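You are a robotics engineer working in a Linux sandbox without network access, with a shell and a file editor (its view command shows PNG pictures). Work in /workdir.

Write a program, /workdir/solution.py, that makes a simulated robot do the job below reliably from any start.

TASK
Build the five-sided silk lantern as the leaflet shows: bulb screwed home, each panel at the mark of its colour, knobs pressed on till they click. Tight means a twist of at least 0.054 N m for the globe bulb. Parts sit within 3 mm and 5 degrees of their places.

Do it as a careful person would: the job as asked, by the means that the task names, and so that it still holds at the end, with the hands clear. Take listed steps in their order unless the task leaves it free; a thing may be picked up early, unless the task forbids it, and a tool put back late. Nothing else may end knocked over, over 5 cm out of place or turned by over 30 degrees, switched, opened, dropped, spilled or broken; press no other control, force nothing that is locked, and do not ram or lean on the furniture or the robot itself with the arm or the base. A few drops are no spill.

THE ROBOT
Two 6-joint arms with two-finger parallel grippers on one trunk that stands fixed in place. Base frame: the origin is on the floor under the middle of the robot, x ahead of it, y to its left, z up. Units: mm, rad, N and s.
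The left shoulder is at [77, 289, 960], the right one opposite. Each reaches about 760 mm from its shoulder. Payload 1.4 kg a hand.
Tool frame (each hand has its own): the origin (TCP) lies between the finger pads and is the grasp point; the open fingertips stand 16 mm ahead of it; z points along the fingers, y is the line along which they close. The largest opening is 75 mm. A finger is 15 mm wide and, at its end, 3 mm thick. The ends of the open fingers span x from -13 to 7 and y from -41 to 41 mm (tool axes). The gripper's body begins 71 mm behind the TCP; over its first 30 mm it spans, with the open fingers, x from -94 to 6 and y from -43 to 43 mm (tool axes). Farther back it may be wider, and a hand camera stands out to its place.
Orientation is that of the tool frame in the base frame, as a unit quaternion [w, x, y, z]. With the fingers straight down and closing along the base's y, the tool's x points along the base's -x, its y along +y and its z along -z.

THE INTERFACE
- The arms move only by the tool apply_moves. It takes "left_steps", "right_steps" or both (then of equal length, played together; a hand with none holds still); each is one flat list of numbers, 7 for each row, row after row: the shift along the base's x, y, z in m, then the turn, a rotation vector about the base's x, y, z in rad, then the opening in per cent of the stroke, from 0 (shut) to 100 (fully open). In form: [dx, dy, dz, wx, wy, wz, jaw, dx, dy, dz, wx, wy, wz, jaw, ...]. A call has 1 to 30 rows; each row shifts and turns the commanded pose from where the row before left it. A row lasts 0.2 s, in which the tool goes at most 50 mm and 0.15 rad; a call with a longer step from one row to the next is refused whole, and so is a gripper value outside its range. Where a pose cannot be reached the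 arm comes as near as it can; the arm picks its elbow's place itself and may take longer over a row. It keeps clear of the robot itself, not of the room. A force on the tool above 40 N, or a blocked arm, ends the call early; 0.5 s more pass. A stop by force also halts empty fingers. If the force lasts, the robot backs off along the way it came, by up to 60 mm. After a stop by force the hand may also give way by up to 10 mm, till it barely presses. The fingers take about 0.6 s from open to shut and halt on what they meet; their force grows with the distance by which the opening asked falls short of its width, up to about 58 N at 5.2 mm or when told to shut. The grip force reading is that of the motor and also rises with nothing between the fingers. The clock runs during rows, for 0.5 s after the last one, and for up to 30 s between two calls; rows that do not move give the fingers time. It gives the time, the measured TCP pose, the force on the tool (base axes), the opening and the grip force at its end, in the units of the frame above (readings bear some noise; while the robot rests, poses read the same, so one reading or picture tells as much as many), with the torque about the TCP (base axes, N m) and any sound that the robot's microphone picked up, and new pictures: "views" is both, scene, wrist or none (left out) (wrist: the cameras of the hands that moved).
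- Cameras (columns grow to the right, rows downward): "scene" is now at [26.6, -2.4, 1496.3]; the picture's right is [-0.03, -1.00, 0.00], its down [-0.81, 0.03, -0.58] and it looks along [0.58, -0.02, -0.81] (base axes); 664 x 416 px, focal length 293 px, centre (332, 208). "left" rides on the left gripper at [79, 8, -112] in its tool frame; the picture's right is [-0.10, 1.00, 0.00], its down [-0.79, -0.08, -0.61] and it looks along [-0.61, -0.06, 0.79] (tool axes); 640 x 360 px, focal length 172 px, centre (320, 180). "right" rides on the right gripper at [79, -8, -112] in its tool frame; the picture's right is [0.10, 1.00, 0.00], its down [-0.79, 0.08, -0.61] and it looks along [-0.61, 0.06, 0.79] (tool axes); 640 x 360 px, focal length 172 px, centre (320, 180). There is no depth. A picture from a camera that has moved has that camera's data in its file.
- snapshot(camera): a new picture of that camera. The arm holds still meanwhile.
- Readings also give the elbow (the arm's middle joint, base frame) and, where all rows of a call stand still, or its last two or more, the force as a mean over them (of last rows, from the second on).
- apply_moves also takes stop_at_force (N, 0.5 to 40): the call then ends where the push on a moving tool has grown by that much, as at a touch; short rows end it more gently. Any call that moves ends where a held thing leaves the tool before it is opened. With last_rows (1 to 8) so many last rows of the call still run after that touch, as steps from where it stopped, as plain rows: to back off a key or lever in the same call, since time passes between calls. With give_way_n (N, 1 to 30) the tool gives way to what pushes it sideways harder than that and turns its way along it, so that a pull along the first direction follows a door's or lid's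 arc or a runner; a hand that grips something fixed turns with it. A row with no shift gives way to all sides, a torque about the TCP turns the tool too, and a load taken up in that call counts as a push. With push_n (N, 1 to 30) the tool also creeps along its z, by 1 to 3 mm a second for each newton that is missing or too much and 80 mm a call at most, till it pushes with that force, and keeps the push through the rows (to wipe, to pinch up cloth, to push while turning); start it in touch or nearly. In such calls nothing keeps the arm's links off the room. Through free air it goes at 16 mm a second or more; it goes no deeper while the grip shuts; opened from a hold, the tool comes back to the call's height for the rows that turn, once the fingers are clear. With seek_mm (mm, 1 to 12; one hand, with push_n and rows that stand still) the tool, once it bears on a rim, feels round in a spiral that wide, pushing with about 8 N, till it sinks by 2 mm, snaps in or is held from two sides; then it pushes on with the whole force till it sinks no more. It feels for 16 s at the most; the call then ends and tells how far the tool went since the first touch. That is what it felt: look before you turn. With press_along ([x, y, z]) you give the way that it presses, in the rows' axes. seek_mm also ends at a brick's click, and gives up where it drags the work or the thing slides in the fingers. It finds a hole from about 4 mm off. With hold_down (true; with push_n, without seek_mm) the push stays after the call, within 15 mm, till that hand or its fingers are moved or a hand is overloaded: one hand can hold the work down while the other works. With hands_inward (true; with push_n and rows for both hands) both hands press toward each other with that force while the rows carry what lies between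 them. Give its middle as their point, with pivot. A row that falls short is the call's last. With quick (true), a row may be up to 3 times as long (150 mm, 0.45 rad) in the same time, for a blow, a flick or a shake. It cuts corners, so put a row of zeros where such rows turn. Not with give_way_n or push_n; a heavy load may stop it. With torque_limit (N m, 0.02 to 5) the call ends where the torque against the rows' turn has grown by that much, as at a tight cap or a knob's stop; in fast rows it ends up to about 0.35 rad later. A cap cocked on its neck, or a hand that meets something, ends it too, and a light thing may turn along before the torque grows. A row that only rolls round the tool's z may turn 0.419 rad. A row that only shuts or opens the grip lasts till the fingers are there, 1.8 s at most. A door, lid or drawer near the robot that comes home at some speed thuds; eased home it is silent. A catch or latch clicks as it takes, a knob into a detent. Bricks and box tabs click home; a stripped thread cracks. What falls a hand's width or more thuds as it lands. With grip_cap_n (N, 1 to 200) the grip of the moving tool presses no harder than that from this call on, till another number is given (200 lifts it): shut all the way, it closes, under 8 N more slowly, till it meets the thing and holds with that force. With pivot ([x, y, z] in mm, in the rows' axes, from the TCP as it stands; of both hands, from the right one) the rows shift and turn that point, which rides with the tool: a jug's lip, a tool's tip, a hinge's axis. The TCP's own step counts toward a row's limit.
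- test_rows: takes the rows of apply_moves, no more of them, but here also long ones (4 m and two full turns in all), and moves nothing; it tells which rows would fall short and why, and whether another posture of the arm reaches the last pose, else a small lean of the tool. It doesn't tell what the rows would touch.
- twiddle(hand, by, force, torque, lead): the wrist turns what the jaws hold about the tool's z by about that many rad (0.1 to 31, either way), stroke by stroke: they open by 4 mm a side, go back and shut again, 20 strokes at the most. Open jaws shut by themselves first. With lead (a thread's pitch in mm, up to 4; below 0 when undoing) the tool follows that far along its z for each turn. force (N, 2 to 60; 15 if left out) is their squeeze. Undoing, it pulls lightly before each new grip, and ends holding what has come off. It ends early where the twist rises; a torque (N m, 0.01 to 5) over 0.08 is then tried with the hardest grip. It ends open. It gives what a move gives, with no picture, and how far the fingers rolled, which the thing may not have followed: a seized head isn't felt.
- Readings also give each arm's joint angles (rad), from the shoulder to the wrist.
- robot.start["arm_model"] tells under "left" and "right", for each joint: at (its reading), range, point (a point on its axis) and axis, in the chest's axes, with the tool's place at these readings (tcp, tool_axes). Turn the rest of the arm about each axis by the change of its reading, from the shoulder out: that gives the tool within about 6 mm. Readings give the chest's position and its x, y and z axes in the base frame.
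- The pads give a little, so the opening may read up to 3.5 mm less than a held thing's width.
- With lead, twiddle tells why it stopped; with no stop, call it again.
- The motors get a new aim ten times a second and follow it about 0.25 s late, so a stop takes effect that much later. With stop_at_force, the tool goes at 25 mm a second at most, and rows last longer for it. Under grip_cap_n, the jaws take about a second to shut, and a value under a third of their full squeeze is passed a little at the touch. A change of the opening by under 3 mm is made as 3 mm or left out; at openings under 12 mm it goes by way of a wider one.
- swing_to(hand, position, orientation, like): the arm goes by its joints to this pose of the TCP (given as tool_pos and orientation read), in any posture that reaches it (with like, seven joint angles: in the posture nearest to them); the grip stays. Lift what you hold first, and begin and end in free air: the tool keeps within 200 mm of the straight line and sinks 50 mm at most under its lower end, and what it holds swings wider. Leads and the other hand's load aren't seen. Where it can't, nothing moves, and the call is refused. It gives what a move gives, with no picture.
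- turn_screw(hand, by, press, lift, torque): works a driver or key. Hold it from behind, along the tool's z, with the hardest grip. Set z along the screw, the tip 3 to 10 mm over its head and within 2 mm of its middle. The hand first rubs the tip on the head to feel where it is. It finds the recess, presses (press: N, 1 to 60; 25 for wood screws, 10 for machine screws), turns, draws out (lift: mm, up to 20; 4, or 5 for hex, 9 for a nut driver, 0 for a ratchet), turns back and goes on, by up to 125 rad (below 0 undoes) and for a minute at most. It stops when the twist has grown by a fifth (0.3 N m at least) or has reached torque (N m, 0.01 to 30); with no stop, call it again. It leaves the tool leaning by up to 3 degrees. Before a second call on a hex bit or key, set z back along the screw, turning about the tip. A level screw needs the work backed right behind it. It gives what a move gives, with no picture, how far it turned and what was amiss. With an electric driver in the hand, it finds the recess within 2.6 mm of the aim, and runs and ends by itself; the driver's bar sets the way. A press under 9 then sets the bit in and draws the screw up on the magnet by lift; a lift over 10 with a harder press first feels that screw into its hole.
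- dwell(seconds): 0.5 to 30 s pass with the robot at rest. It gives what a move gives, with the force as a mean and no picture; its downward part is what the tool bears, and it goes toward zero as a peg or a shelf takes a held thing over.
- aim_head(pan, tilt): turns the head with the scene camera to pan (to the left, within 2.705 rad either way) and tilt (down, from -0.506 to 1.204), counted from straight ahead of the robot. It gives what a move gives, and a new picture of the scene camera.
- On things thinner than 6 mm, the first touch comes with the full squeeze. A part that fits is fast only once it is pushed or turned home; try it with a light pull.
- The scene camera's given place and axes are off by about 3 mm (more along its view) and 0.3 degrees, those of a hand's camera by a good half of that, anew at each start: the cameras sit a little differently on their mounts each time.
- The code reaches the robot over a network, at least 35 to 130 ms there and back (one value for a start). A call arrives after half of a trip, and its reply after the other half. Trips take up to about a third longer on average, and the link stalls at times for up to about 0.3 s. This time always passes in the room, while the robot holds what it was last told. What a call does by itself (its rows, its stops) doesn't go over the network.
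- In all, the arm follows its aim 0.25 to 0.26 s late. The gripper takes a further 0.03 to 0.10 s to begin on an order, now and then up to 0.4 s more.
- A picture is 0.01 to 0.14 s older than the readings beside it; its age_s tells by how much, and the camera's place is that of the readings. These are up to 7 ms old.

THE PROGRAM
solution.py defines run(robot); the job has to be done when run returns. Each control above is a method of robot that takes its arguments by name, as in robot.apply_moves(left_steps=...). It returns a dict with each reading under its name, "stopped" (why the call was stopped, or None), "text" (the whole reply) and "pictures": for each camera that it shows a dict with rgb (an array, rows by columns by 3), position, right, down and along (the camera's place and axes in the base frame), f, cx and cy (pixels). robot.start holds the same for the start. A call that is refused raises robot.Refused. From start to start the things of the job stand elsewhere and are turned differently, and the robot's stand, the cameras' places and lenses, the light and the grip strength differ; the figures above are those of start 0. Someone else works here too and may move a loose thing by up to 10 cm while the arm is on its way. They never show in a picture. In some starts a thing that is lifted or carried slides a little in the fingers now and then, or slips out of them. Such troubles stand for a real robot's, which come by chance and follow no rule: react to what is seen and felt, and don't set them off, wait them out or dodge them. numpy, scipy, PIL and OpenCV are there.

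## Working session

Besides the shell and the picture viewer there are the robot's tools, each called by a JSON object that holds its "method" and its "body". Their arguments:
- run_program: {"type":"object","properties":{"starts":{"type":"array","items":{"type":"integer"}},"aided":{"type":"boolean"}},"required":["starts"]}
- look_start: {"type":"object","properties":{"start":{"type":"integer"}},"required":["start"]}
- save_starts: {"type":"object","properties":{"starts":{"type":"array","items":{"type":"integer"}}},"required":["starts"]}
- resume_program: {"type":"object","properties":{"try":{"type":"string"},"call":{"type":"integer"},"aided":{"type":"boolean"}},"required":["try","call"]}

Start 0 reads:
time: 0.0
left_tool_pos: [312.4, 108.8, 966.6]
left_orientation: [-0.003, 0.006, 1.0, -0.004]
left_wrist_force: [-0.2, 0.8, 0.2]
left_wrist_torque: [0.0, 0.02, 0.03]
left_opening: 75.0
left_grip_force: 0.3
left_joint angles: [0.569, 0.311, 0.0, 1.518, 1.312, 1.56, 0.557]
left_elbow: [144.9, 245.9, 1210.9]
right_tool_pos: [251.4, -480.1, 962.8]
right_orientation: [-0.004, 0.006, 1.0, 0.001]
right_wrist_force: [-0.1, 0.1, 0.5]
right_wrist_torque: [0.02, 0.01, 0.03]
right_opening: 75.0
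right_grip_force: 0.0
right_joint angles: [-0.651, 0.103, 0.0, 1.787, 1.258, 1.574, -0.641]
right_elbow: [96.9, -328.9, 1223.0]
chest position: [-0.0, -0.1, 959.9]
chest axes: [[1.0, 0.0, 0.0], [0.0, 1.0, 0.0], [0.0, 0.0, 1.0]]
head pan, tilt: [-0.033, 0.951]
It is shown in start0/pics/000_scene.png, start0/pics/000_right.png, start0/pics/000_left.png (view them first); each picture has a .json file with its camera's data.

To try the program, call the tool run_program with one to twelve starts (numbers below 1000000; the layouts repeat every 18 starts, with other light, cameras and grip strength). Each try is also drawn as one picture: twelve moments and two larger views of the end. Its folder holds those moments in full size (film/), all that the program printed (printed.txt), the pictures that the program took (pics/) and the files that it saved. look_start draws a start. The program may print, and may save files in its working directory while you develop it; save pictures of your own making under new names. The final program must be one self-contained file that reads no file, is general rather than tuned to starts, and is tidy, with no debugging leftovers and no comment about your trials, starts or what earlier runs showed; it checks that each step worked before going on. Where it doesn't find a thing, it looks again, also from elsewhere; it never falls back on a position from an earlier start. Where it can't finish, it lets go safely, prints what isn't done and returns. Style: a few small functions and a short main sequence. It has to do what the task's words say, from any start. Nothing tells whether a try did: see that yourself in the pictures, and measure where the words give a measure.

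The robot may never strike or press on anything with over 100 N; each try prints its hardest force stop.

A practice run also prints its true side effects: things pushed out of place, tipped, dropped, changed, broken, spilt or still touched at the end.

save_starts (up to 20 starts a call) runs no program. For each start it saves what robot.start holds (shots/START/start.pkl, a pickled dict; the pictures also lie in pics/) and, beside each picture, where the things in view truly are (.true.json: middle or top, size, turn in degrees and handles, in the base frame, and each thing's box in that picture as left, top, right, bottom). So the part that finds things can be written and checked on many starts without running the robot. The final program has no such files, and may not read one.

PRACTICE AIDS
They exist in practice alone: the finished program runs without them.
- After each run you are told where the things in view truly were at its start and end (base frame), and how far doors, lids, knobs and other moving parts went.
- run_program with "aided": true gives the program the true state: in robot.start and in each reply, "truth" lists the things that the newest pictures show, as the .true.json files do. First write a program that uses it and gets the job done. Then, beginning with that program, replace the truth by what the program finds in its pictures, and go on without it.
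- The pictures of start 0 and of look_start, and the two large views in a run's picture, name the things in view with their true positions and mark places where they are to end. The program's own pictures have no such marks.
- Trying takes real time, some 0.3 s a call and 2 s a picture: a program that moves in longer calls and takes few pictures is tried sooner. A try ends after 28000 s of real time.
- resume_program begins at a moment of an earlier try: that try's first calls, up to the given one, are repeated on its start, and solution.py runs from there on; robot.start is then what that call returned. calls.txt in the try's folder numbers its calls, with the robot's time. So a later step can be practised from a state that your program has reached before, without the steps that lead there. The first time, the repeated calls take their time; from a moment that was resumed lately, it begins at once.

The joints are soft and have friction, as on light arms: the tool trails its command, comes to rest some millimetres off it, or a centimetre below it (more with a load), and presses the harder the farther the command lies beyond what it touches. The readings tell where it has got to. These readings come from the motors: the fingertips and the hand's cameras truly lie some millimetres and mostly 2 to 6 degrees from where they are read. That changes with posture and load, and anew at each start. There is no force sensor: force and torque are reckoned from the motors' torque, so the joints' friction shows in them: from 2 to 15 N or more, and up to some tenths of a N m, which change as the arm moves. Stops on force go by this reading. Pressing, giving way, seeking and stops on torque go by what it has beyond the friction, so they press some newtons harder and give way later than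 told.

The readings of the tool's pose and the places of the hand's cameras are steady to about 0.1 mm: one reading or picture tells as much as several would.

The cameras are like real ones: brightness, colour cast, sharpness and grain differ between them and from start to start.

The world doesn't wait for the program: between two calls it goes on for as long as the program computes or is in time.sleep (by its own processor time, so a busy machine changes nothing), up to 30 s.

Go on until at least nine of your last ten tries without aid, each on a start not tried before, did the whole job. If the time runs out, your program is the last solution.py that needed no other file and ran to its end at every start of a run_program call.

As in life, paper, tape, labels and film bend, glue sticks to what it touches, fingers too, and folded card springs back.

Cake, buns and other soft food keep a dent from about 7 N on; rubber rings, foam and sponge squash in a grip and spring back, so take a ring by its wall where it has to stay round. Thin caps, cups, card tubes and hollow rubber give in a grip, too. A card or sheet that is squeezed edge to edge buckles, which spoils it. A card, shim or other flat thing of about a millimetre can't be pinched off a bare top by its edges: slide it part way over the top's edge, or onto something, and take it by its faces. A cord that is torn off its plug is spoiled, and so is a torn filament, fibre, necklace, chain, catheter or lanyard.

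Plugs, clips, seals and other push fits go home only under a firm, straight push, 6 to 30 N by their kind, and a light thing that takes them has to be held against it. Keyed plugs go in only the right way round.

```bash
cd /workdir; ls -laR . | head -50; cat start0/pics/*.json; nproc; free -g; python3 -c "import cv2, scipy, numpy; print(cv2.__version__, scipy.__version__, numpy.__version__)"
```

```text
.:
total 16
drwxr-xr-x  4 agent agent 4096 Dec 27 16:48 .
drwxr-xr-x 22 root  root  4096 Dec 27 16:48 ..
drwxr-xr-x  2 agent agent 4096 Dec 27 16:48 pics
drwxr-xr-x  3 agent agent 4096 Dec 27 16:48 start0

./pics:
total 8
drwxr-xr-x 2 agent agent 4096 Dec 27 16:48 .
drwxr-xr-x 4 agent agent 4096 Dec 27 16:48 ..

./start0:
total 12
drwxr-xr-x 3 agent agent 4096 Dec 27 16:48 .
drwxr-xr-x 4 agent agent 4096 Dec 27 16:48 ..
drwxr-xr-x 2 agent agent 4096 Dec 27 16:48 pics

./start0/pics:
total 1200
drwxr-xr-x 2 agent agent   4096 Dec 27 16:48 .
drwxr-xr-x 3 agent agent   4096 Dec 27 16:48 ..
-rw-r--r-- 1 agent agent    195 Jan  1  1970 000_left.json
-rw-r--r-- 1 agent agent 367420 Jan  1  1970 000_left.png
-rw-r--r-- 1 agent agent    196 Jan  1  1970 000_right.json
-rw-r--r-- 1 agent agent 352249 Jan  1  1970 000_right.png
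-rw-r--r-- 1 agent agent    194 Jan  1  1970 000_scene.json
-rw-r--r-- 1 agent agent 485495 Jan  1  1970 000_scene.png
{"position": [233.4, 118.9, 1079.4], "right": [0.109, 0.994, -0.0093], "down": [0.7898, -0.0809, 0.608], "along": [0.6036, -0.0736, -0.7939], "f": 171.9, "cx": 320.0, "cy": 180.0, "age_s": 0.026}{"position": [173.7, -486.0, 1074.9], "right": [-0.0863, 0.9963, 0.0025], "down": [0.7931, 0.0672, 0.6053], "along": [0.6029, 0.0543, -0.796], "f": 171.9, "cx": 320.0, "cy": 180.0, "age_s": 0.037}{"position": [26.6, -2.4, 1496.3], "right": [-0.0327, -0.9995, 0.0], "down": [-0.8139, 0.0266, -0.5804], "along": [0.5801, -0.019, -0.8143], "f": 292.6, "cx": 332.0, "cy": 208.0, "age_s": 0.029}2
               total        used        free      shared  buff/cache   available
Mem:               3           0           3           0           0           3
Swap:              0           0           0
4.12.0 1.16.1 2.3.5
```

View /workdir/start0/pics/000_scene.png

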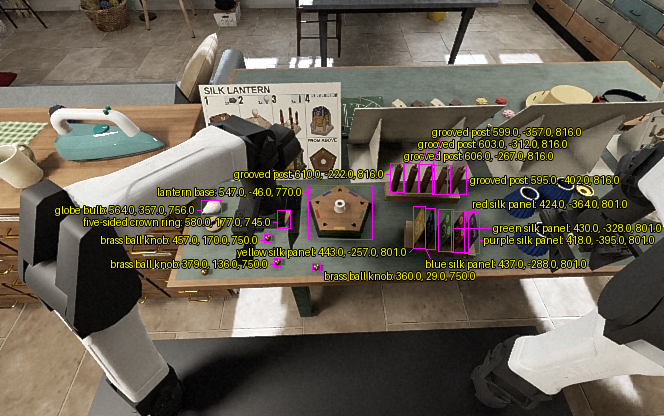

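View /workdir/start0/pics/000_right.png

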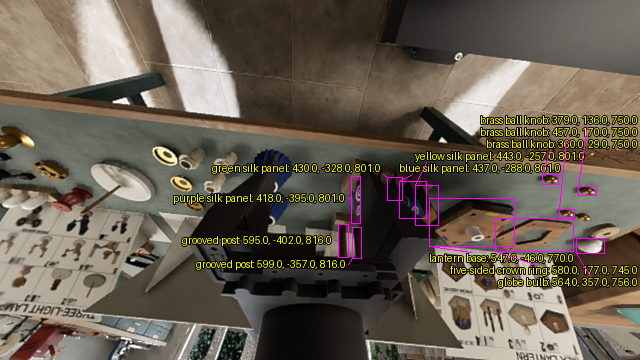

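View /workdir/start0/pics/000_left.png

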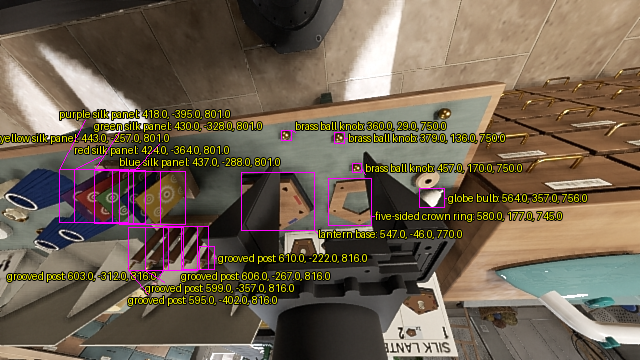

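{"method": "save_starts", "body": {"starts": [0,1,2,3,4,5,6,7,8,9,10,11,12,13,14,15,16,17]}}

```text
shots/0: start.pkl, pics/000_scene.true.json, pics/000_right.true.json, pics/000_left.true.json
shots/1: start.pkl, pics/000_scene.true.json, pics/000_right.true.json, pics/000_left.true.json
shots/2: start.pkl, pics/000_scene.true.json, pics/000_right.true.json, pics/000_left.true.json
shots/3: start.pkl, pics/000_scene.true.json, pics/000_right.true.json, pics/000_left.true.json
shots/4: start.pkl, pics/000_scene.true.json, pics/000_right.true.json, pics/000_left.true.json
shots/5: start.pkl, pics/000_scene.true.json, pics/000_right.true.json, pics/000_left.true.json
shots/6: start.pkl, pics/000_scene.true.json, pics/000_right.true.json, pics/000_left.true.json
shots/7: start.pkl, pics/000_scene.true.json, pics/000_right.true.json, pics/000_left.true.json
shots/8: start.pkl, pics/000_scene.true.json, pics/000_right.true.json, pics/000_left.true.json
shots/9: start.pkl, pics/000_scene.true.json, pics/000_right.true.json, pics/000_left.true.json
shots/10: start.pkl, pics/000_scene.true.json, pics/000_right.true.json, pics/000_left.true.json
shots/11: start.pkl, pics/000_scene.true.json, pics/000_right.true.json, pics/000_left.true.json
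shots/12: start.pkl, pics/000_scene.true.json, pics/000_right.true.json, pics/000_left.true.json
shots/13: start.pkl, pics/000_scene.true.json, pics/000_right.true.json, pics/000_left.true.json
shots/14: start.pkl, pics/000_scene.true.json, pics/000_right.true.json, pics/000_left.true.json
shots/15: start.pkl, pics/000_scene.true.json, pics/000_right.true.json, pics/000_left.true.json
shots/16: start.pkl, pics/000_scene.true.json, pics/000_right.true.json, pics/000_left.true.json
shots/17: start.pkl, pics/000_scene.true.json, pics/000_right.true.json, pics/000_left.true.json
```

{"method": "look_start", "body": {"start": 1}}

```text
time: 0.0
left_tool_pos: [270.1, 35.8, 969.2]
left_orientation: [0.004, 0.007, 1.0, -0.001]
left_wrist_force: [0.6, -0.5, -0.7]
left_wrist_torque: [0.01, 0.0, -0.05]
left_opening: 75.0
left_grip_force: 0.0
left_joint angles: [0.808, 0.36, 0.0, 1.442, 1.333, 1.576, 0.794]
left_elbow: [137.9, 218.1, 1206.9]
right_tool_pos: [331.3, -215.4, 966.3]
right_orientation: [0.0, -0.003, 1.0, 0.0]
right_wrist_force: [-0.7, -0.3, 0.3]
right_wrist_torque: [-0.04, -0.01, -0.01]
right_opening: 75.0
right_grip_force: 0.0
right_joint angles: [0.264, 0.208, 0.0, 1.649, 1.285, 1.571, 0.257]
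right_elbow: [132.1, -281.0, 1218.1]
chest position: [-0.1, -0.0, 959.9]
chest axes: [[1.0, 0.0, 0.0], [0.0, 1.0, 0.0], [0.0, 0.0, 1.0]]
head pan, tilt: [-0.159, 1.11]
pictures: runs/002_start1/pics/000_scene.png, runs/002_start1/pics/000_right.png, runs/002_start1/pics/000_left.png
```

```bash
cd /workdir; ls -R shots/0 runs; cat shots/0/pics/000_scene.true.json; echo; python3 -c "
import pickle
d=pickle.load(open('shots/0/start.pkl','rb'))
for k,v in d.items():
    if k=='pictures':
        for c,p in v.items(): print(c,{a:(b if a!='rgb' else b.shape) for a,b in p.items()})
    else: print(k,':',v)
"
```

```text
runs:
002_start1

runs/002_start1:
pics

runs/002_start1/pics:
000_left.json
000_left.png
000_right.json
000_right.png
000_scene.json
000_scene.png

shots/0:
pics
start.pkl

shots/0/pics:
000_left.json
000_left.png
000_left.true.json
000_right.json
000_right.png
000_right.true.json
000_scene.json
000_scene.png
000_scene.true.json
{"time_s": 0.0, "things": [{"name": "lantern base", "centre": [547.0, -46.0, 770.0], "size": [202.0, 192.0, 60.0], "yaw": -94.0, "tilt": 0, "foot_top_z": [740.0, 800.0], "box": [308, 185, 372, 239]}, {"name": "grooved post", "centre": [610.0, -222.0, 816.0], "size": [23.0, 23.0, 144.0], "yaw": 175.0, "tilt": 0, "foot_top_z": [744.0, 887.0], "box": [390, 163, 403, 192]}, {"name": "blue silk panel", "centre": [437.0, -288.0, 801.0], "size": [74.0, 4.0, 110.0], "yaw": -10.0, "tilt": 3, "foot_top_z": [746.0, 856.0], "box": [425, 208, 435, 249]}, {"name": "grooved post", "centre": [606.0, -267.0, 816.0], "size": [23.0, 23.0, 144.0], "yaw": 175.0, "tilt": 0, "foot_top_z": [744.0, 887.0], "box": [404, 163, 419, 193]}, {"name": "red silk panel", "centre": [424.0, -364.0, 801.0], "size": [74.0, 4.0, 110.0], "yaw": -10.0, "tilt": 3, "foot_top_z":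 [746.0, 856.0], "box": [451, 211, 468, 252]}, {"name": "grooved post", "centre": [603.0, -312.0, 816.0], "size": [23.0, 23.0, 144.0], "yaw": 175.0, "tilt": 0, "foot_top_z": [744.0, 887.0], "box": [418, 164, 434, 193]}, {"name": "yellow silk panel", "centre": [443.0, -257.0, 801.0], "size": [74.0, 4.0, 110.0], "yaw": -10.0, "tilt": 3, "foot_top_z": [746.0, 856.0], "box": [413, 206, 425, 248]}, {"name": "grooved post", "centre": [599.0, -357.0, 816.0], "size": [23.0, 23.0, 144.0], "yaw": 175.0, "tilt": 0, "foot_top_z": [744.0, 887.0], "box": [432, 165, 450, 194]}, {"name": "green silk panel", "centre": [430.0, -328.0, 801.0], "size": [74.0, 4.0, 110.0], "yaw": -10.0, "tilt": 3, "foot_top_z": [746.0, 856.0], "box": [438, 209, 453, 251]}, {"name": "grooved post", "centre": [595.0, -402.0, 816.0], "size": [23.0, 23.0, 144.0], "yaw": 175.0, "tilt": 0, "foot_top_z": [744.0, 887.0], "box": [447, 165, 466, 194]}, {"name": "purple silk panel", "centre": [418.0, -395.0, 801.0], "size": [74.0, 4.0, 110.0], "yaw": -10.0, "tilt": 3, "foot_top_z": [746.0, 856.0], "box": [464, 212, 479, 253]}, {"name": "five-sided crown ring", "centre": [580.0, 177.0, 745.0], "size": [177.0, 168.0, 10.0], "yaw": -89.0, "tilt": 0, "foot_top_z": [740.0, 750.0], "box": [277, 210, 290, 228]}, {"name": "globe bulb", "centre": [564.0, 357.0, 756.0], "size": [41.0, 41.0, 65.0], "yaw": 150.0, "tilt": 70, "foot_top_z": [721.0, 790.0], "box": [201, 200, 221, 215]}, {"name": "brass ball knob", "centre": [360.0, 29.0, 750.0], "size": [20.0, 20.0, 20.0], "yaw": -43.0, "tilt": 0, "foot_top_z": [740.0, 760.0], "box": [312, 263, 320, 271]}, {"name": "brass ball knob", "centre": [457.0, 170.0, 750.0], "size": [20.0, 20.0, 20.0], "yaw": -114.0, "tilt": 0, "foot_top_z": [740.0, 760.0], "box": [264, 234, 271, 242]}, {"name":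 "brass ball knob", "centre": [379.0, 136.0, 750.0], "size": [20.0, 20.0, 20.0], "yaw": -147.0, "tilt": 0, "foot_top_z": [740.0, 760.0], "box": [274, 258, 281, 266]}]}
stopped : None
text : time: 0.0
left_tool_pos: [312.4, 108.8, 966.6]
left_orientation: [-0.003, 0.006, 1.0, -0.004]
left_wrist_force: [-0.2, 0.8, 0.2]
left_wrist_torque: [0.0, 0.02, 0.03]
left_opening: 75.0
left_grip_force: 0.3
left_joint angles: [0.569, 0.311, 0.0, 1.518, 1.312, 1.56, 0.557]
left_elbow: [144.9, 245.9, 1210.9]
right_tool_pos: [251.4, -480.1, 962.8]
right_orientation: [-0.004, 0.006, 1.0, 0.001]
right_wrist_force: [-0.1, 0.1, 0.5]
right_wrist_torque: [0.02, 0.01, 0.03]
right_opening: 75.0
right_grip_force: 0.0
right_joint angles: [-0.651, 0.103, 0.0, 1.787, 1.258, 1.574, -0.641]
right_elbow: [96.9, -328.9, 1223.0]
chest position: [-0.0, -0.1, 959.9]
chest axes: [[1.0, 0.0, 0.0], [0.0, 1.0, 0.0], [0.0, 0.0, 1.0]]
head pan, tilt: [-0.033, 0.951]
time : 0.0
left_tool_pos : [312.4, 108.8, 966.6]
left_orientation : [-0.003, 0.006, 1.0, -0.004]
left_wrist_force : [-0.2, 0.8, 0.2]
left_wrist_torque : [0.0, 0.02, 0.03]
left_opening : 75.0
left_grip_force : 0.3
left_joint angles : [0.569, 0.311, 0.0, 1.518, 1.312, 1.56, 0.557]
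left_elbow : [144.9, 245.9, 1210.9]
right_tool_pos : [251.4, -480.1, 962.8]
right_orientation : [-0.004, 0.006, 1.0, 0.001]
right_wrist_force : [-0.1, 0.1, 0.5]
right_wrist_torque : [0.02, 0.01, 0.03]
right_opening : 75.0
right_grip_force : 0.0
right_joint angles : [-0.651, 0.103, 0.0, 1.787, 1.258, 1.574, -0.641]
right_elbow : [96.9, -328.9, 1223.0]
chest position : [-0.0, -0.1, 959.9]
chest axes : [[1.0, 0.0, 0.0], [0.0, 1.0, 0.0], [0.0, 0.0, 1.0]]
head pan, tilt : [-0.033, 0.951]
scene {'position': array([  26.6,   -2.4, 1496.3]), 'right': array([-0.0327, -0.9995,  0.    ]), 'down': array([-0.8139,  0.0266, -0.5804]), 'along': array([ 0.5801, -0.019 , -0.8143]), 'f': 292.6, 'cx': 332.0, 'cy': 208.0, 'age_s': 0.029, 'rgb': (416, 664, 3)}
right {'position': array([ 173.7, -486. , 1074.9]), 'right': array([-0.0863,  0.9963,  0.0025]), 'down': array([0.7931, 0.0672, 0.6053]), 'along': array([ 0.6029,  0.0543, -0.796 ]), 'f': 171.9, 'cx': 320.0, 'cy': 180.0, 'age_s': 0.037, 'rgb': (360, 640, 3)}
left {'position': array([ 233.4,  118.9, 1079.4]), 'right': array([ 0.109 ,  0.994 , -0.0093]), 'down': array([ 0.7898, -0.0809,  0.608 ]), 'along': array([ 0.6036, -0.0736, -0.7939]), 'f': 171.9, 'cx': 320.0, 'cy': 180.0, 'age_s': 0.026, 'rgb': (360, 640, 3)}
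arm_model : {'left': {'at': [0.56863, 0.31137, 0.0, 1.51826, 1.31214, 1.55963, 0.55641], 'range': [[-2.58309, 3.01942], [-1.53589, 2.05949], [0.0, 0.0], [0.03491, 3.05433], [-1.53589, 1.53589], [0.03491, 3.10669], [-2.05949, 2.05949]], 'point': [[60.0, 300.0, -40.9], [76.8, 289.2, 0.0], [76.8, 289.2, 0.0], [145.0, 245.7, 251.3], [357.5, 109.9, 246.6], [390.8, 88.6, 172.6], [357.3, 109.6, 137.3]], 'axis': [[0.0, 0.0, -1.0], [0.5385, 0.8427, 0.0], [0.0, 0.0, 0.0], [0.5385, 0.8427, 0.0], [0.5385, 0.8427, 0.0], [0.8427, -0.5385, -0.0001], [0.0061, 0.0093, 0.9999]], 'slides': [False, False, False, False, False, False, False], 'tcp': [312.5, 108.9, 6.6], 'tool_axes': [[-0.9999, 0.0122, 0.006], [0.0121, 0.9999, -0.0094], [-0.0061, -0.0093, -0.9999]]}, 'right': {'at': [-0.65136, 0.10297, 0.0, 1.78739, 1.25908, 1.57516, -0.64001], 'range': [[-2.58309, 3.01942], [-1.53589, 2.05949], [0.0, 0.0], [0.03491, 3.05433], [-1.53589, 1.53589], [0.03491, 3.10669], [-2.05949, 2.05949]], 'point': [[60.0, -300.0, -40.9], [75.9, -312.1, 0.0], [75.9, -312.1, 0.0], [97.5, -328.6, 262.6], [297.5, -481.0, 242.6], [328.4, -504.6, 168.3], [296.7, -480.6, 133.3]], 'axis': [[0.0, 0.0, 1.0], [0.6063, 0.7952, 0.0], [0.0, 0.0, 0.0], [0.6063, 0.7952, 0.0], [0.6063, 0.7952, 0.0], [-0.7952, 0.6063, 0.0078], [-0.0088, 0.0013, -1.0]], 'slides': [False, False, False, False, False, False, False], 'tcp': [251.5, -480.0, 2.7], 'tool_axes': [[-0.9999, 0.0114, 0.0089], [0.0114, 0.9999, 0.0012], [-0.0088, 0.0013, -1.0]]}}
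```

View /workdir/runs/002_start1/pics/000_scene.png

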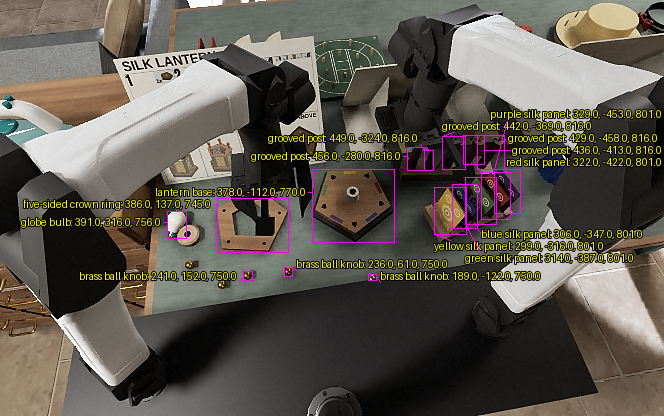

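```bash
cd /workdir; mkdir -p tmp; python3 -c "
import json,pickle
for s in range(18):
    seen={}
    print('--- start',s)
    d=pickle.load(open(f'shots/{s}/start.pkl','rb'))
    print(d['left_tool_pos'],d['right_tool_pos'],d['head pan, tilt'],d['chest position'],d['pictures']['scene']['f'],d['pictures']['left']['f'],d['pictures']['right']['f'])
    for c in ['scene','left','right']:
        for t in json.load(open(f'shots/{s}/pics/000_{c}.true.json'))['things']:
            seen[(t['name'],tuple(t['centre']))]=t
    for k in sorted(seen):
        t=seen[k]; print('  ',t['name'],t['centre'],t['size'],t['yaw'],t['tilt'],{a:b for a,b in t.items() if a not in('name','centre','size','yaw','tilt','box','foot_top_z')})
" > tmp/layouts.txt; head -90 tmp/layouts.txt
python3 -c "
import pickle,cv2
d=pickle.load(open('shots/0/start.pkl','rb'))
im=d['pictures']['scene']['rgb'][70:290,160:500]
cv2.imwrite('tmp/a.png',cv2.resize(im[:,:,::-1],None,fx=4,fy=4,interpolation=cv2.INTER_CUBIC))
"
```

```text
--- start 0
[312.4, 108.8, 966.6] [251.4, -480.1, 962.8] [-0.033, 0.951] [-0.0, -0.1, 959.9] 292.6 171.9 171.9
   blue silk panel [437.0, -288.0, 801.0] [74.0, 4.0, 110.0] -10.0 3 {}
   brass ball knob [360.0, 29.0, 750.0] [20.0, 20.0, 20.0] -43.0 0 {}
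   brass ball knob [379.0, 136.0, 750.0] [20.0, 20.0, 20.0] -147.0 0 {}
   brass ball knob [457.0, 170.0, 750.0] [20.0, 20.0, 20.0] -114.0 0 {}
   five-sided crown ring [580.0, 177.0, 745.0] [177.0, 168.0, 10.0] -89.0 0 {}
   globe bulb [564.0, 357.0, 756.0] [41.0, 41.0, 65.0] 150.0 70 {}
   green silk panel [430.0, -328.0, 801.0] [74.0, 4.0, 110.0] -10.0 3 {}
   grooved post [595.0, -402.0, 816.0] [23.0, 23.0, 144.0] 175.0 0 {}
   grooved post [599.0, -357.0, 816.0] [23.0, 23.0, 144.0] 175.0 0 {}
   grooved post [603.0, -312.0, 816.0] [23.0, 23.0, 144.0] 175.0 0 {}
   grooved post [606.0, -267.0, 816.0] [23.0, 23.0, 144.0] 175.0 0 {}
   grooved post [610.0, -222.0, 816.0] [23.0, 23.0, 144.0] 175.0 0 {}
   lantern base [547.0, -46.0, 770.0] [202.0, 192.0, 60.0] -94.0 0 {}
   purple silk panel [418.0, -395.0, 801.0] [74.0, 4.0, 110.0] -10.0 3 {}
   red silk panel [424.0, -364.0, 801.0] [74.0, 4.0, 110.0] -10.0 3 {}
   yellow silk panel [443.0, -257.0, 801.0] [74.0, 4.0, 110.0] -10.0 3 {}
--- start 1
[270.1, 35.8, 969.2] [331.3, -215.4, 966.3] [-0.159, 1.11] [-0.1, -0.0, 959.9] 330.7 171.9 171.9
   blue silk panel [306.0, -347.0, 801.0] [74.0, 4.0, 110.0] 12.0 3 {}
   brass ball knob [189.0, -122.0, 750.0] [20.0, 20.0, 20.0] -76.0 0 {}
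   brass ball knob [236.0, 61.0, 750.0] [20.0, 20.0, 20.0] -118.0 0 {}
   brass ball knob [241.0, 152.0, 750.0] [20.0, 20.0, 20.0] -52.0 0 {}
   five-sided crown ring [386.0, 137.0, 745.0] [177.0, 168.0, 10.0] -102.0 0 {}
   globe bulb [391.0, 316.0, 756.0] [41.0, 41.0, 65.0] 115.0 70 {}
   green silk panel [314.0, -387.0, 801.0] [74.0, 4.0, 110.0] 12.0 3 {}
   grooved post [429.0, -458.0, 816.0] [23.0, 23.0, 144.0] 172.0 0 {}
   grooved post [436.0, -413.0, 816.0] [23.0, 23.0, 144.0] 172.0 0 {}
   grooved post [442.0, -369.0, 816.0] [23.0, 23.0, 144.0] 172.0 0 {}
   grooved post [449.0, -324.0, 816.0] [23.0, 23.0, 144.0] 172.0 0 {}
   grooved post [456.0, -280.0, 816.0] [23.0, 23.0, 144.0] 172.0 0 {}
   lantern base [378.0, -112.0, 770.0] [202.0, 192.0, 60.0] 84.0 0 {}
   purple silk panel [329.0, -453.0, 801.0] [74.0, 4.0, 110.0] 12.0 3 {}
   red silk panel [322.0, -422.0, 801.0] [74.0, 4.0, 110.0] 12.0 3 {}
   yellow silk panel [299.0, -316.0, 801.0] [74.0, 4.0, 110.0] 12.0 3 {}
--- start 2
[269.5, -12.4, 968.8] [183.9, -525.8, 967.7] [-0.187, 1.047] [-0.1, -0.1, 959.9] 288.7 171.9 171.9
   blue silk panel [376.0, -417.0, 801.0] [74.0, 4.0, 110.0] 1.0 3 {}
   brass ball knob [276.0, 38.0, 750.0] [20.0, 20.0, 20.0] -139.0 0 {}
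   brass ball knob [319.0, -32.0, 750.0] [20.0, 20.0, 20.0] -75.0 0 {}
   brass ball knob [333.0, 23.0, 750.0] [20.0, 20.0, 20.0] 107.0 0 {}
   five-sided crown ring [462.0, 75.0, 745.0] [177.0, 168.0, 10.0] -90.0 0 {}
   globe bulb [445.0, 250.0, 756.0] [41.0, 41.0, 65.0] 75.0 69 {}
   green silk panel [376.0, -458.0, 801.0] [74.0, 4.0, 110.0] 1.0 3 {}
   grooved post [512.0, -529.0, 816.0] [23.0, 23.0, 144.0] 180.0 0 {}
   grooved post [512.0, -484.0, 816.0] [23.0, 23.0, 144.0] 180.0 0 {}
   grooved post [512.0, -439.0, 816.0] [23.0, 23.0, 144.0] 180.0 0 {}
   grooved post [513.0, -394.0, 816.0] [23.0, 23.0, 144.0] 180.0 0 {}
   grooved post [513.0, -349.0, 816.0] [23.0, 23.0, 144.0] 180.0 0 {}
   lantern base [385.0, -187.0, 770.0] [202.0, 192.0, 60.0] -173.0 0 {}
   purple silk panel [378.0, -525.0, 801.0] [74.0, 4.0, 110.0] 1.0 3 {}
   red silk panel [377.0, -494.0, 801.0] [74.0, 4.0, 110.0] 1.0 3 {}
   yellow silk panel [375.0, -386.0, 801.0] [74.0, 4.0, 110.0] 1.0 3 {}
--- start 3
[271.1, 30.2, 967.0] [194.4, -524.9, 1000.4] [-0.298, 0.995] [0.0, -0.1, 959.9] 263.2 171.9 171.9
   blue silk panel [310.0, -343.0, 801.0] [74.0, 4.0, 110.0] 10.0 3 {}
   brass ball knob [210.0, 63.0, 750.0] [20.0, 20.0, 20.0] -30.0 0 {}
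   brass ball knob [260.0, 10.0, 750.0] [20.0, 20.0, 20.0] -53.0 0 {}
   brass ball knob [271.0, 195.0, 750.0] [20.0, 20.0, 20.0] -84.0 0 {}
   five-sided crown ring [414.0, 128.0, 745.0] [177.0, 168.0, 10.0] -86.0 0 {}
   globe bulb [302.0, 276.0, 756.0] [41.0, 41.0, 65.0] -57.0 69 {}
   green silk panel [317.0, -383.0, 801.0] [74.0, 4.0, 110.0] 10.0 3 {}
   grooved post [447.0, -340.0, 816.0] [23.0, 23.0, 144.0] -179.0 0 {}
   grooved post [448.0, -430.0, 816.0] [23.0, 23.0, 144.0] -179.0 0 {}
   grooved post [448.0, -385.0, 816.0] [23.0, 23.0, 144.0] -179.0 0 {}
   grooved post [449.0, -475.0, 816.0] [23.0, 23.0, 144.0] -179.0 0 {}
   grooved post [450.0, -520.0, 816.0] [23.0, 23.0, 144.0] -179.0 0 {}
   lantern base [353.0, -152.0, 770.0] [202.0, 192.0, 60.0] -94.0 0 {}
   purple silk panel [329.0, -450.0, 801.0] [74.0, 4.0, 110.0] 10.0 3 {}
   red silk panel [323.0, -419.0, 801.0] [74.0, 4.0, 110.0] 10.0 3 {}
   yellow silk panel [304.0, -312.0, 801.0] [74.0, 4.0, 110.0] 10.0 3 {}
--- start 4
[282.9, 176.9, 994.7] [284.1, -424.2, 962.9] [0.262, 1.201] [-0.1, -0.0, 960.0] 256.9 171.9 171.9
   blue silk panel [408.0, -182.0, 801.0] [74.0, 4.0, 110.0] 27.0 3 {}
   brass ball knob [299.0, 185.0, 750.0] [20.0, 20.0, 20.0] -99.0 0 {}
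   brass ball knob [323.0, 63.0, 750.0] [20.0, 20.0, 20.0] -137.0 0 {}
   brass ball knob [334.0, 126.0, 750.0] [20.0, 20.0, 20.0] 153.0 0 {}
   five-sided crown ring [523.0, 287.0, 745.0] [177.0, 168.0, 10.0] 94.0 0 {}
   globe bulb [499.0, 422.0, 756.0] [41.0, 41.0, 65.0] -120.0 70 {}
   green silk panel [427.0, -218.0, 801.0] [74.0, 4.0, 110.0] 27.0 3 {}
   grooved post [559.0, -179.0, 816.0] [23.0, 23.0, 144.0] -177.0 0 {}
   grooved post [561.0, -224.0, 816.0] [23.0, 23.0, 144.0] -177.0 0 {}
   grooved post [563.0, -269.0, 816.0] [23.0, 23.0, 144.0] -177.0 0 {}
   grooved post [565.0, -314.0, 816.0] [23.0, 23.0, 144.0] -177.0 0 {}
   grooved post [567.0, -359.0, 816.0] [23.0, 23.0, 144.0] -177.0 0 {}
   lantern base [488.0, 45.0, 770.0] [202.0, 192.0, 60.0] -84.0 0 {}
   purple silk panel [458.0, -278.0, 801.0] [74.0, 4.0, 110.0] 27.0 3 {}
   red silk panel [443.0, -250.0, 801.0] [74.0, 4.0, 110.0] 27.0 3 {}
   yellow silk panel [394.0, -154.0, 801.0] [74.0, 4.0, 110.0] 27.0 3 {}
```

View /workdir/tmp/a.png

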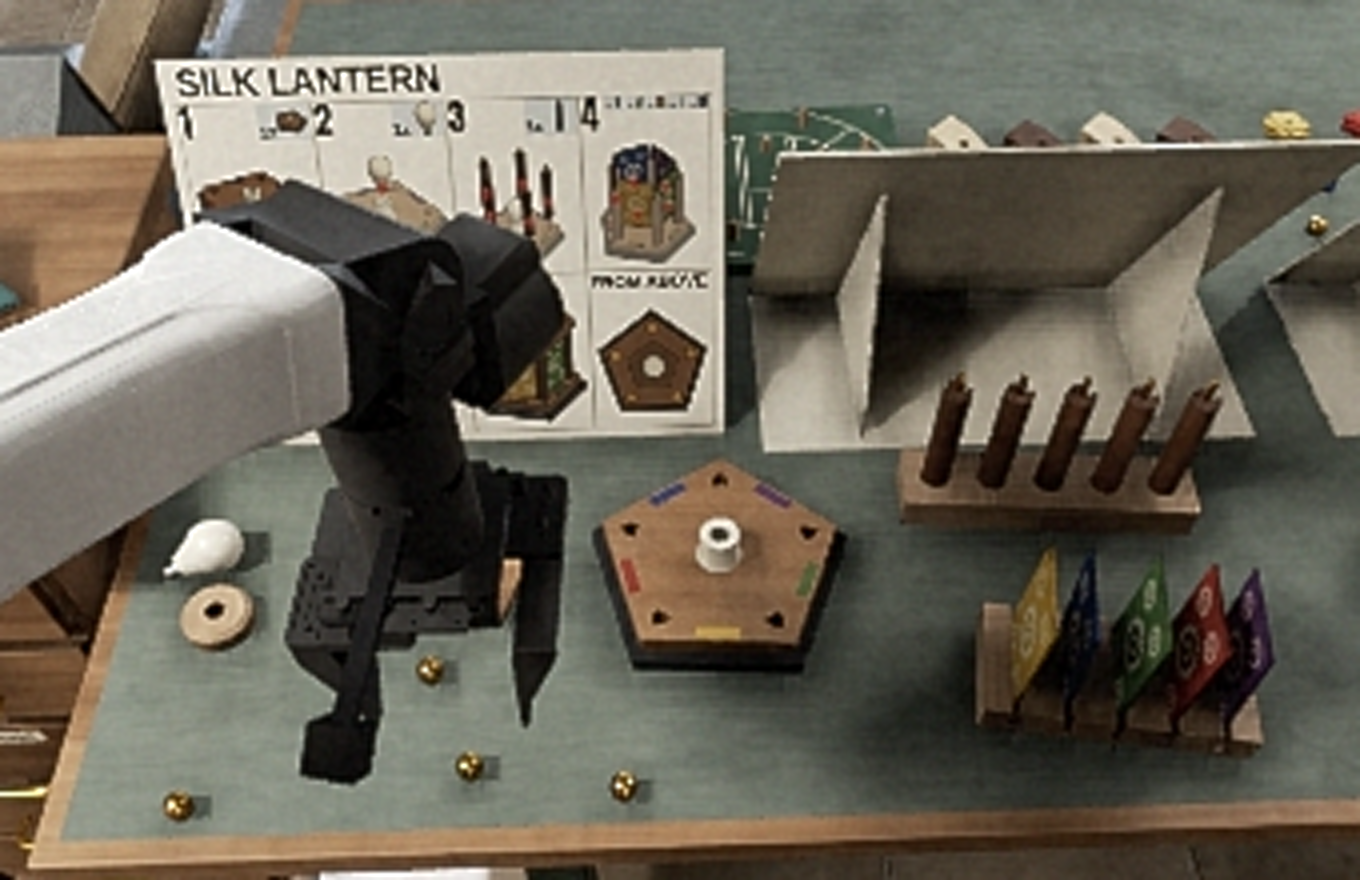

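```bash
cd /workdir; grep -E "start|base|bulb|crown|yellow|knob|^\[" tmp/layouts.txt | awk '{$1=$1};1' | tail -n +46; python3 -c "
import pickle,cv2,numpy as np
ims=[]
for s in range(18):
    d=pickle.load(open(f'shots/{s}/start.pkl','rb'))
    im=d['pictures']['scene']['rgb'][:,:,::-1].copy()
    cv2.putText(im,str(s),(10,30),0,1,(0,255,255),2)
    ims.append(im)
for k in range(2):
    g=np.vstack([np.hstack(ims[9*k+3*i:9*k+3*i+3]) for i in range(3)])
    cv2.imwrite(f'tmp/all{k}.png',g)
"
```

```text
--- start 5
[269.4, 44.4, 969.6] [288.4, -269.8, 966.3] [-0.312, 0.909] [0.1, -0.1, 960.2] 250.3 171.9 171.9
brass ball knob [271.0, 33.0, 750.0] [20.0, 20.0, 20.0] -7.0 0 {}
brass ball knob [341.0, 55.0, 750.0] [20.0, 20.0, 20.0] 126.0 0 {}
brass ball knob [344.0, 112.0, 750.0] [20.0, 20.0, 20.0] -35.0 0 {}
five-sided crown ring [459.0, 109.0, 745.0] [177.0, 168.0, 10.0] -90.0 0 {}
globe bulb [456.0, 291.0, 756.0] [41.0, 41.0, 65.0] -93.0 69 {}
lantern base [383.0, -102.0, 770.0] [202.0, 192.0, 60.0] 89.0 0 {}
yellow silk panel [322.0, -328.0, 801.0] [74.0, 4.0, 110.0] 5.0 3 {}
--- start 6
[272.5, 10.4, 969.0] [279.0, -277.7, 966.7] [-0.164, 1.122] [0.1, -0.1, 959.9] 315.0 171.9 171.9
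brass ball knob [206.0, 137.0, 750.0] [20.0, 20.0, 20.0] 35.0 0 {}
brass ball knob [221.0, 34.0, 750.0] [20.0, 20.0, 20.0] 27.0 0 {}
brass ball knob [264.0, 59.0, 750.0] [20.0, 20.0, 20.0] -60.0 0 {}
five-sided crown ring [420.0, 119.0, 745.0] [177.0, 168.0, 10.0] -88.0 0 {}
globe bulb [292.0, 283.0, 757.0] [41.0, 41.0, 65.0] 178.0 69 {}
lantern base [321.0, -136.0, 770.0] [202.0, 192.0, 60.0] 111.0 0 {}
yellow silk panel [313.0, -362.0, 801.0] [74.0, 4.0, 110.0] -7.0 3 {}
--- start 7
[313.5, 114.6, 967.8] [304.8, -134.5, 1015.0] [-0.03, 1.038] [-0.1, -0.0, 959.9] 334.2 171.9 171.9
brass ball knob [334.0, 108.0, 750.0] [20.0, 20.0, 20.0] 158.0 0 {}
brass ball knob [355.0, 162.0, 750.0] [20.0, 20.0, 20.0] -82.0 0 {}
brass ball knob [395.0, 170.0, 750.0] [20.0, 20.0, 20.0] 23.0 0 {}
five-sided crown ring [515.0, 188.0, 745.0] [177.0, 168.0, 10.0] -89.0 0 {}
globe bulb [544.0, 345.0, 756.0] [41.0, 41.0, 65.0] 124.0 70 {}
lantern base [473.0, -95.0, 770.0] [202.0, 192.0, 60.0] 168.0 0 {}
yellow silk panel [370.0, -270.0, 801.0] [74.0, 4.0, 110.0] 25.0 3 {}
--- start 8
[267.8, 49.4, 967.5] [308.0, -246.2, 1026.7] [-0.215, 1.082] [-0.1, -0.1, 959.9] 317.8 171.9 171.9
brass ball knob [242.0, 73.0, 750.0] [20.0, 20.0, 20.0] -83.0 0 {}
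brass ball knob [251.0, -25.0, 750.0] [20.0, 20.0, 20.0] -175.0 0 {}
brass ball knob [253.0, -88.0, 750.0] [20.0, 20.0, 20.0] 9.0 0 {}
five-sided crown ring [397.0, 122.0, 745.0] [177.0, 168.0, 10.0] -92.0 0 {}
globe bulb [288.0, 293.0, 757.0] [41.0, 41.0, 65.0] -65.0 69 {}
lantern base [394.0, -98.0, 770.0] [202.0, 192.0, 60.0] -91.0 0 {}
yellow silk panel [310.0, -358.0, 801.0] [74.0, 4.0, 110.0] 2.0 3 {}
--- start 9
[294.2, 160.9, 988.2] [266.3, -462.6, 1014.5] [-0.072, 1.03] [-0.1, 0.1, 960.0] 251.6 171.9 171.9
brass ball knob [321.0, 112.0, 750.0] [20.0, 20.0, 20.0] -5.0 0 {}
brass ball knob [377.0, 223.0, 750.0] [20.0, 20.0, 20.0] 17.0 0 {}
brass ball knob [384.0, 132.0, 750.0] [20.0, 20.0, 20.0] -64.0 0 {}
five-sided crown ring [511.0, 231.0, 745.0] [177.0, 168.0, 10.0] -83.0 0 {}
globe bulb [514.0, 412.0, 756.0] [41.0, 41.0, 65.0] 62.0 70 {}
lantern base [427.0, -33.0, 770.0] [202.0, 192.0, 60.0] 97.0 0 {}
yellow silk panel [422.0, -250.0, 801.0] [74.0, 4.0, 110.0] -8.0 3 {}
--- start 10
[307.3, 125.6, 1004.7] [344.2, -189.8, 965.8] [-0.258, 1.201] [-0.1, 0.1, 960.0] 257.7 171.9 171.9
brass ball knob [311.0, 77.0, 750.0] [20.0, 20.0, 20.0] -146.0 0 {}
brass ball knob [323.0, 251.0, 750.0] [20.0, 20.0, 20.0] 176.0 0 {}
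brass ball knob [334.0, 134.0, 750.0] [20.0, 20.0, 20.0] 155.0 0 {}
five-sided crown ring [467.0, 236.0, 745.0] [177.0, 168.0, 10.0] -89.0 0 {}
globe bulb [392.0, 357.0, 756.0] [41.0, 41.0, 65.0] -100.0 70 {}
lantern base [450.0, -13.0, 770.0] [202.0, 192.0, 60.0] -90.0 0 {}
yellow silk panel [343.0, -200.0, 801.0] [74.0, 4.0, 110.0] 16.0 3 {}
--- start 11
[270.7, 31.6, 968.0] [305.4, -249.3, 998.2] [-0.037, 1.054] [-0.0, 0.0, 960.1] 251.4 171.9 171.9
brass ball knob [327.0, -55.0, 750.0] [20.0, 20.0, 20.0] -90.0 0 {}
brass ball knob [347.0, 77.0, 750.0] [20.0, 20.0, 20.0] 73.0 0 {}
brass ball knob [367.0, 10.0, 750.0] [20.0, 20.0, 20.0] 1.0 0 {}
five-sided crown ring [502.0, 89.0, 745.0] [177.0, 168.0, 10.0] 178.0 0 {}
globe bulb [537.0, 308.0, 756.0] [41.0, 41.0, 65.0] 112.0 70 {}
lantern base [490.0, -120.0, 770.0] [202.0, 192.0, 60.0] -90.0 0 {}
yellow silk panel [335.0, -275.0, 801.0] [74.0, 4.0, 110.0] 7.0 3 {}
--- start 12
[296.4, 264.2, 966.5] [295.2, -403.8, 963.1] [0.049, 1.166] [0.1, 0.0, 960.1] 318.4 171.9 171.9
brass ball knob [193.0, 228.0, 750.0] [20.0, 20.0, 20.0] -155.0 0 {}
brass ball knob [203.0, 133.0, 750.0] [20.0, 20.0, 20.0] 167.0 0 {}
brass ball knob [241.0, 238.0, 750.0] [20.0, 20.0, 20.0] -89.0 0 {}
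five-sided crown ring [391.0, 306.0, 745.0] [177.0, 168.0, 10.0] -179.0 0 {}
globe bulb [450.0, 468.0, 756.0] [41.0, 41.0, 65.0] -29.0 69 {}
lantern base [347.0, 73.0, 770.0] [202.0, 192.0, 60.0] 2.0 0 {}
yellow silk panel [289.0, -118.0, 801.0] [74.0, 4.0, 110.0] 14.0 3 {}
--- start 13
[270.8, 34.9, 991.4] [190.5, -519.8, 1016.2] [-0.038, 1.201] [0.1, -0.0, 960.1] 260.4 171.9 171.9
brass ball knob [228.0, 93.0, 750.0] [20.0, 20.0, 20.0] -87.0 0 {}
brass ball knob [258.0, 18.0, 750.0] [20.0, 20.0, 20.0] 178.0 0 {}
brass ball knob [275.0, 65.0, 750.0] [20.0, 20.0, 20.0] -86.0 0 {}
five-sided crown ring [406.0, 133.0, 745.0] [177.0, 168.0, 10.0] -104.0 0 {}
globe bulb [308.0, 312.0, 756.0] [41.0, 41.0, 65.0] 84.0 70 {}
lantern base [329.0, -149.0, 770.0] [202.0, 192.0, 60.0] 167.0 0 {}
yellow silk panel [301.0, -318.0, 801.0] [74.0, 4.0, 110.0] -16.0 3 {}
--- start 14
[314.1, 116.5, 965.5] [350.6, -236.0, 965.7] [-0.108, 1.14] [-0.1, 0.2, 959.9] 260.3 171.9 171.9
brass ball knob [239.0, 60.0, 750.0] [20.0, 20.0, 20.0] -66.0 0 {}
brass ball knob [290.0, 62.0, 750.0] [20.0, 20.0, 20.0] 74.0 0 {}
brass ball knob [321.0, 119.0, 750.0] [20.0, 20.0, 20.0] 175.0 0 {}
five-sided crown ring [456.0, 196.0, 745.0] [177.0, 168.0, 10.0] -86.0 0 {}
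globe bulb [316.0, 399.0, 756.0] [41.0, 41.0, 65.0] 156.0 69 {}
lantern base [431.0, -105.0, 770.0] [202.0, 192.0, 60.0] -94.0 0 {}
yellow silk panel [333.0, -267.0, 801.0] [74.0, 4.0, 110.0] 4.0 3 {}
--- start 15
[314.9, 107.4, 968.7] [312.9, -113.8, 966.7] [0.017, 1.122] [0.2, 0.1, 959.9] 313.5 171.9 171.9
brass ball knob [195.0, 78.0, 750.0] [20.0, 20.0, 20.0] -81.0 0 {}
brass ball knob [292.0, 208.0, 750.0] [20.0, 20.0, 20.0] -14.0 0 {}
brass ball knob [297.0, 260.0, 750.0] [20.0, 20.0, 20.0] -126.0 0 {}
five-sided crown ring [420.0, 219.0, 745.0] [177.0, 168.0, 10.0] -90.0 0 {}
globe bulb [415.0, 377.0, 756.0] [41.0, 41.0, 65.0] -130.0 70 {}
lantern base [383.0, -8.0, 770.0] [202.0, 192.0, 60.0] 81.0 0 {}
yellow silk panel [310.0, -236.0, 801.0] [74.0, 4.0, 110.0] 10.0 3 {}
--- start 16
[307.3, 123.5, 966.3] [255.6, -474.2, 964.4] [0.023, 1.189] [0.2, 0.1, 959.9] 285.4 171.9 171.9
brass ball knob [328.0, 142.0, 750.0] [20.0, 20.0, 20.0] 79.0 0 {}
brass ball knob [370.0, 132.0, 750.0] [20.0, 20.0, 20.0] -56.0 0 {}
brass ball knob [390.0, 190.0, 750.0] [20.0, 20.0, 20.0] 63.0 0 {}
five-sided crown ring [512.0, 179.0, 745.0] [177.0, 168.0, 10.0] -89.0 0 {}
globe bulb [548.0, 346.0, 756.0] [41.0, 41.0, 65.0] 94.0 70 {}
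lantern base [426.0, -31.0, 770.0] [202.0, 192.0, 60.0] -88.0 0 {}
yellow silk panel [366.0, -240.0, 801.0] [74.0, 4.0, 110.0] 6.0 3 {}
--- start 17
[295.9, 153.6, 1027.6] [277.3, -442.0, 965.2] [0.293, 1.148] [0.3, -0.1, 959.9] 274.1 171.9 171.9
brass ball knob [359.0, 193.0, 750.0] [20.0, 20.0, 20.0] 0.0 0 {}
brass ball knob [416.0, 164.0, 750.0] [20.0, 20.0, 20.0] 169.0 0 {}
brass ball knob [432.0, 248.0, 750.0] [20.0, 20.0, 20.0] 71.0 0 {}
five-sided crown ring [564.0, 280.0, 745.0] [177.0, 168.0, 10.0] -90.0 0 {}
globe bulb [579.0, 412.0, 756.0] [41.0, 41.0, 65.0] -108.0 69 {}
lantern base [460.0, 6.0, 770.0] [202.0, 192.0, 60.0] -178.0 0 {}
yellow silk panel [459.0, -151.0, 801.0] [74.0, 4.0, 110.0] -23.0 3 {}
```

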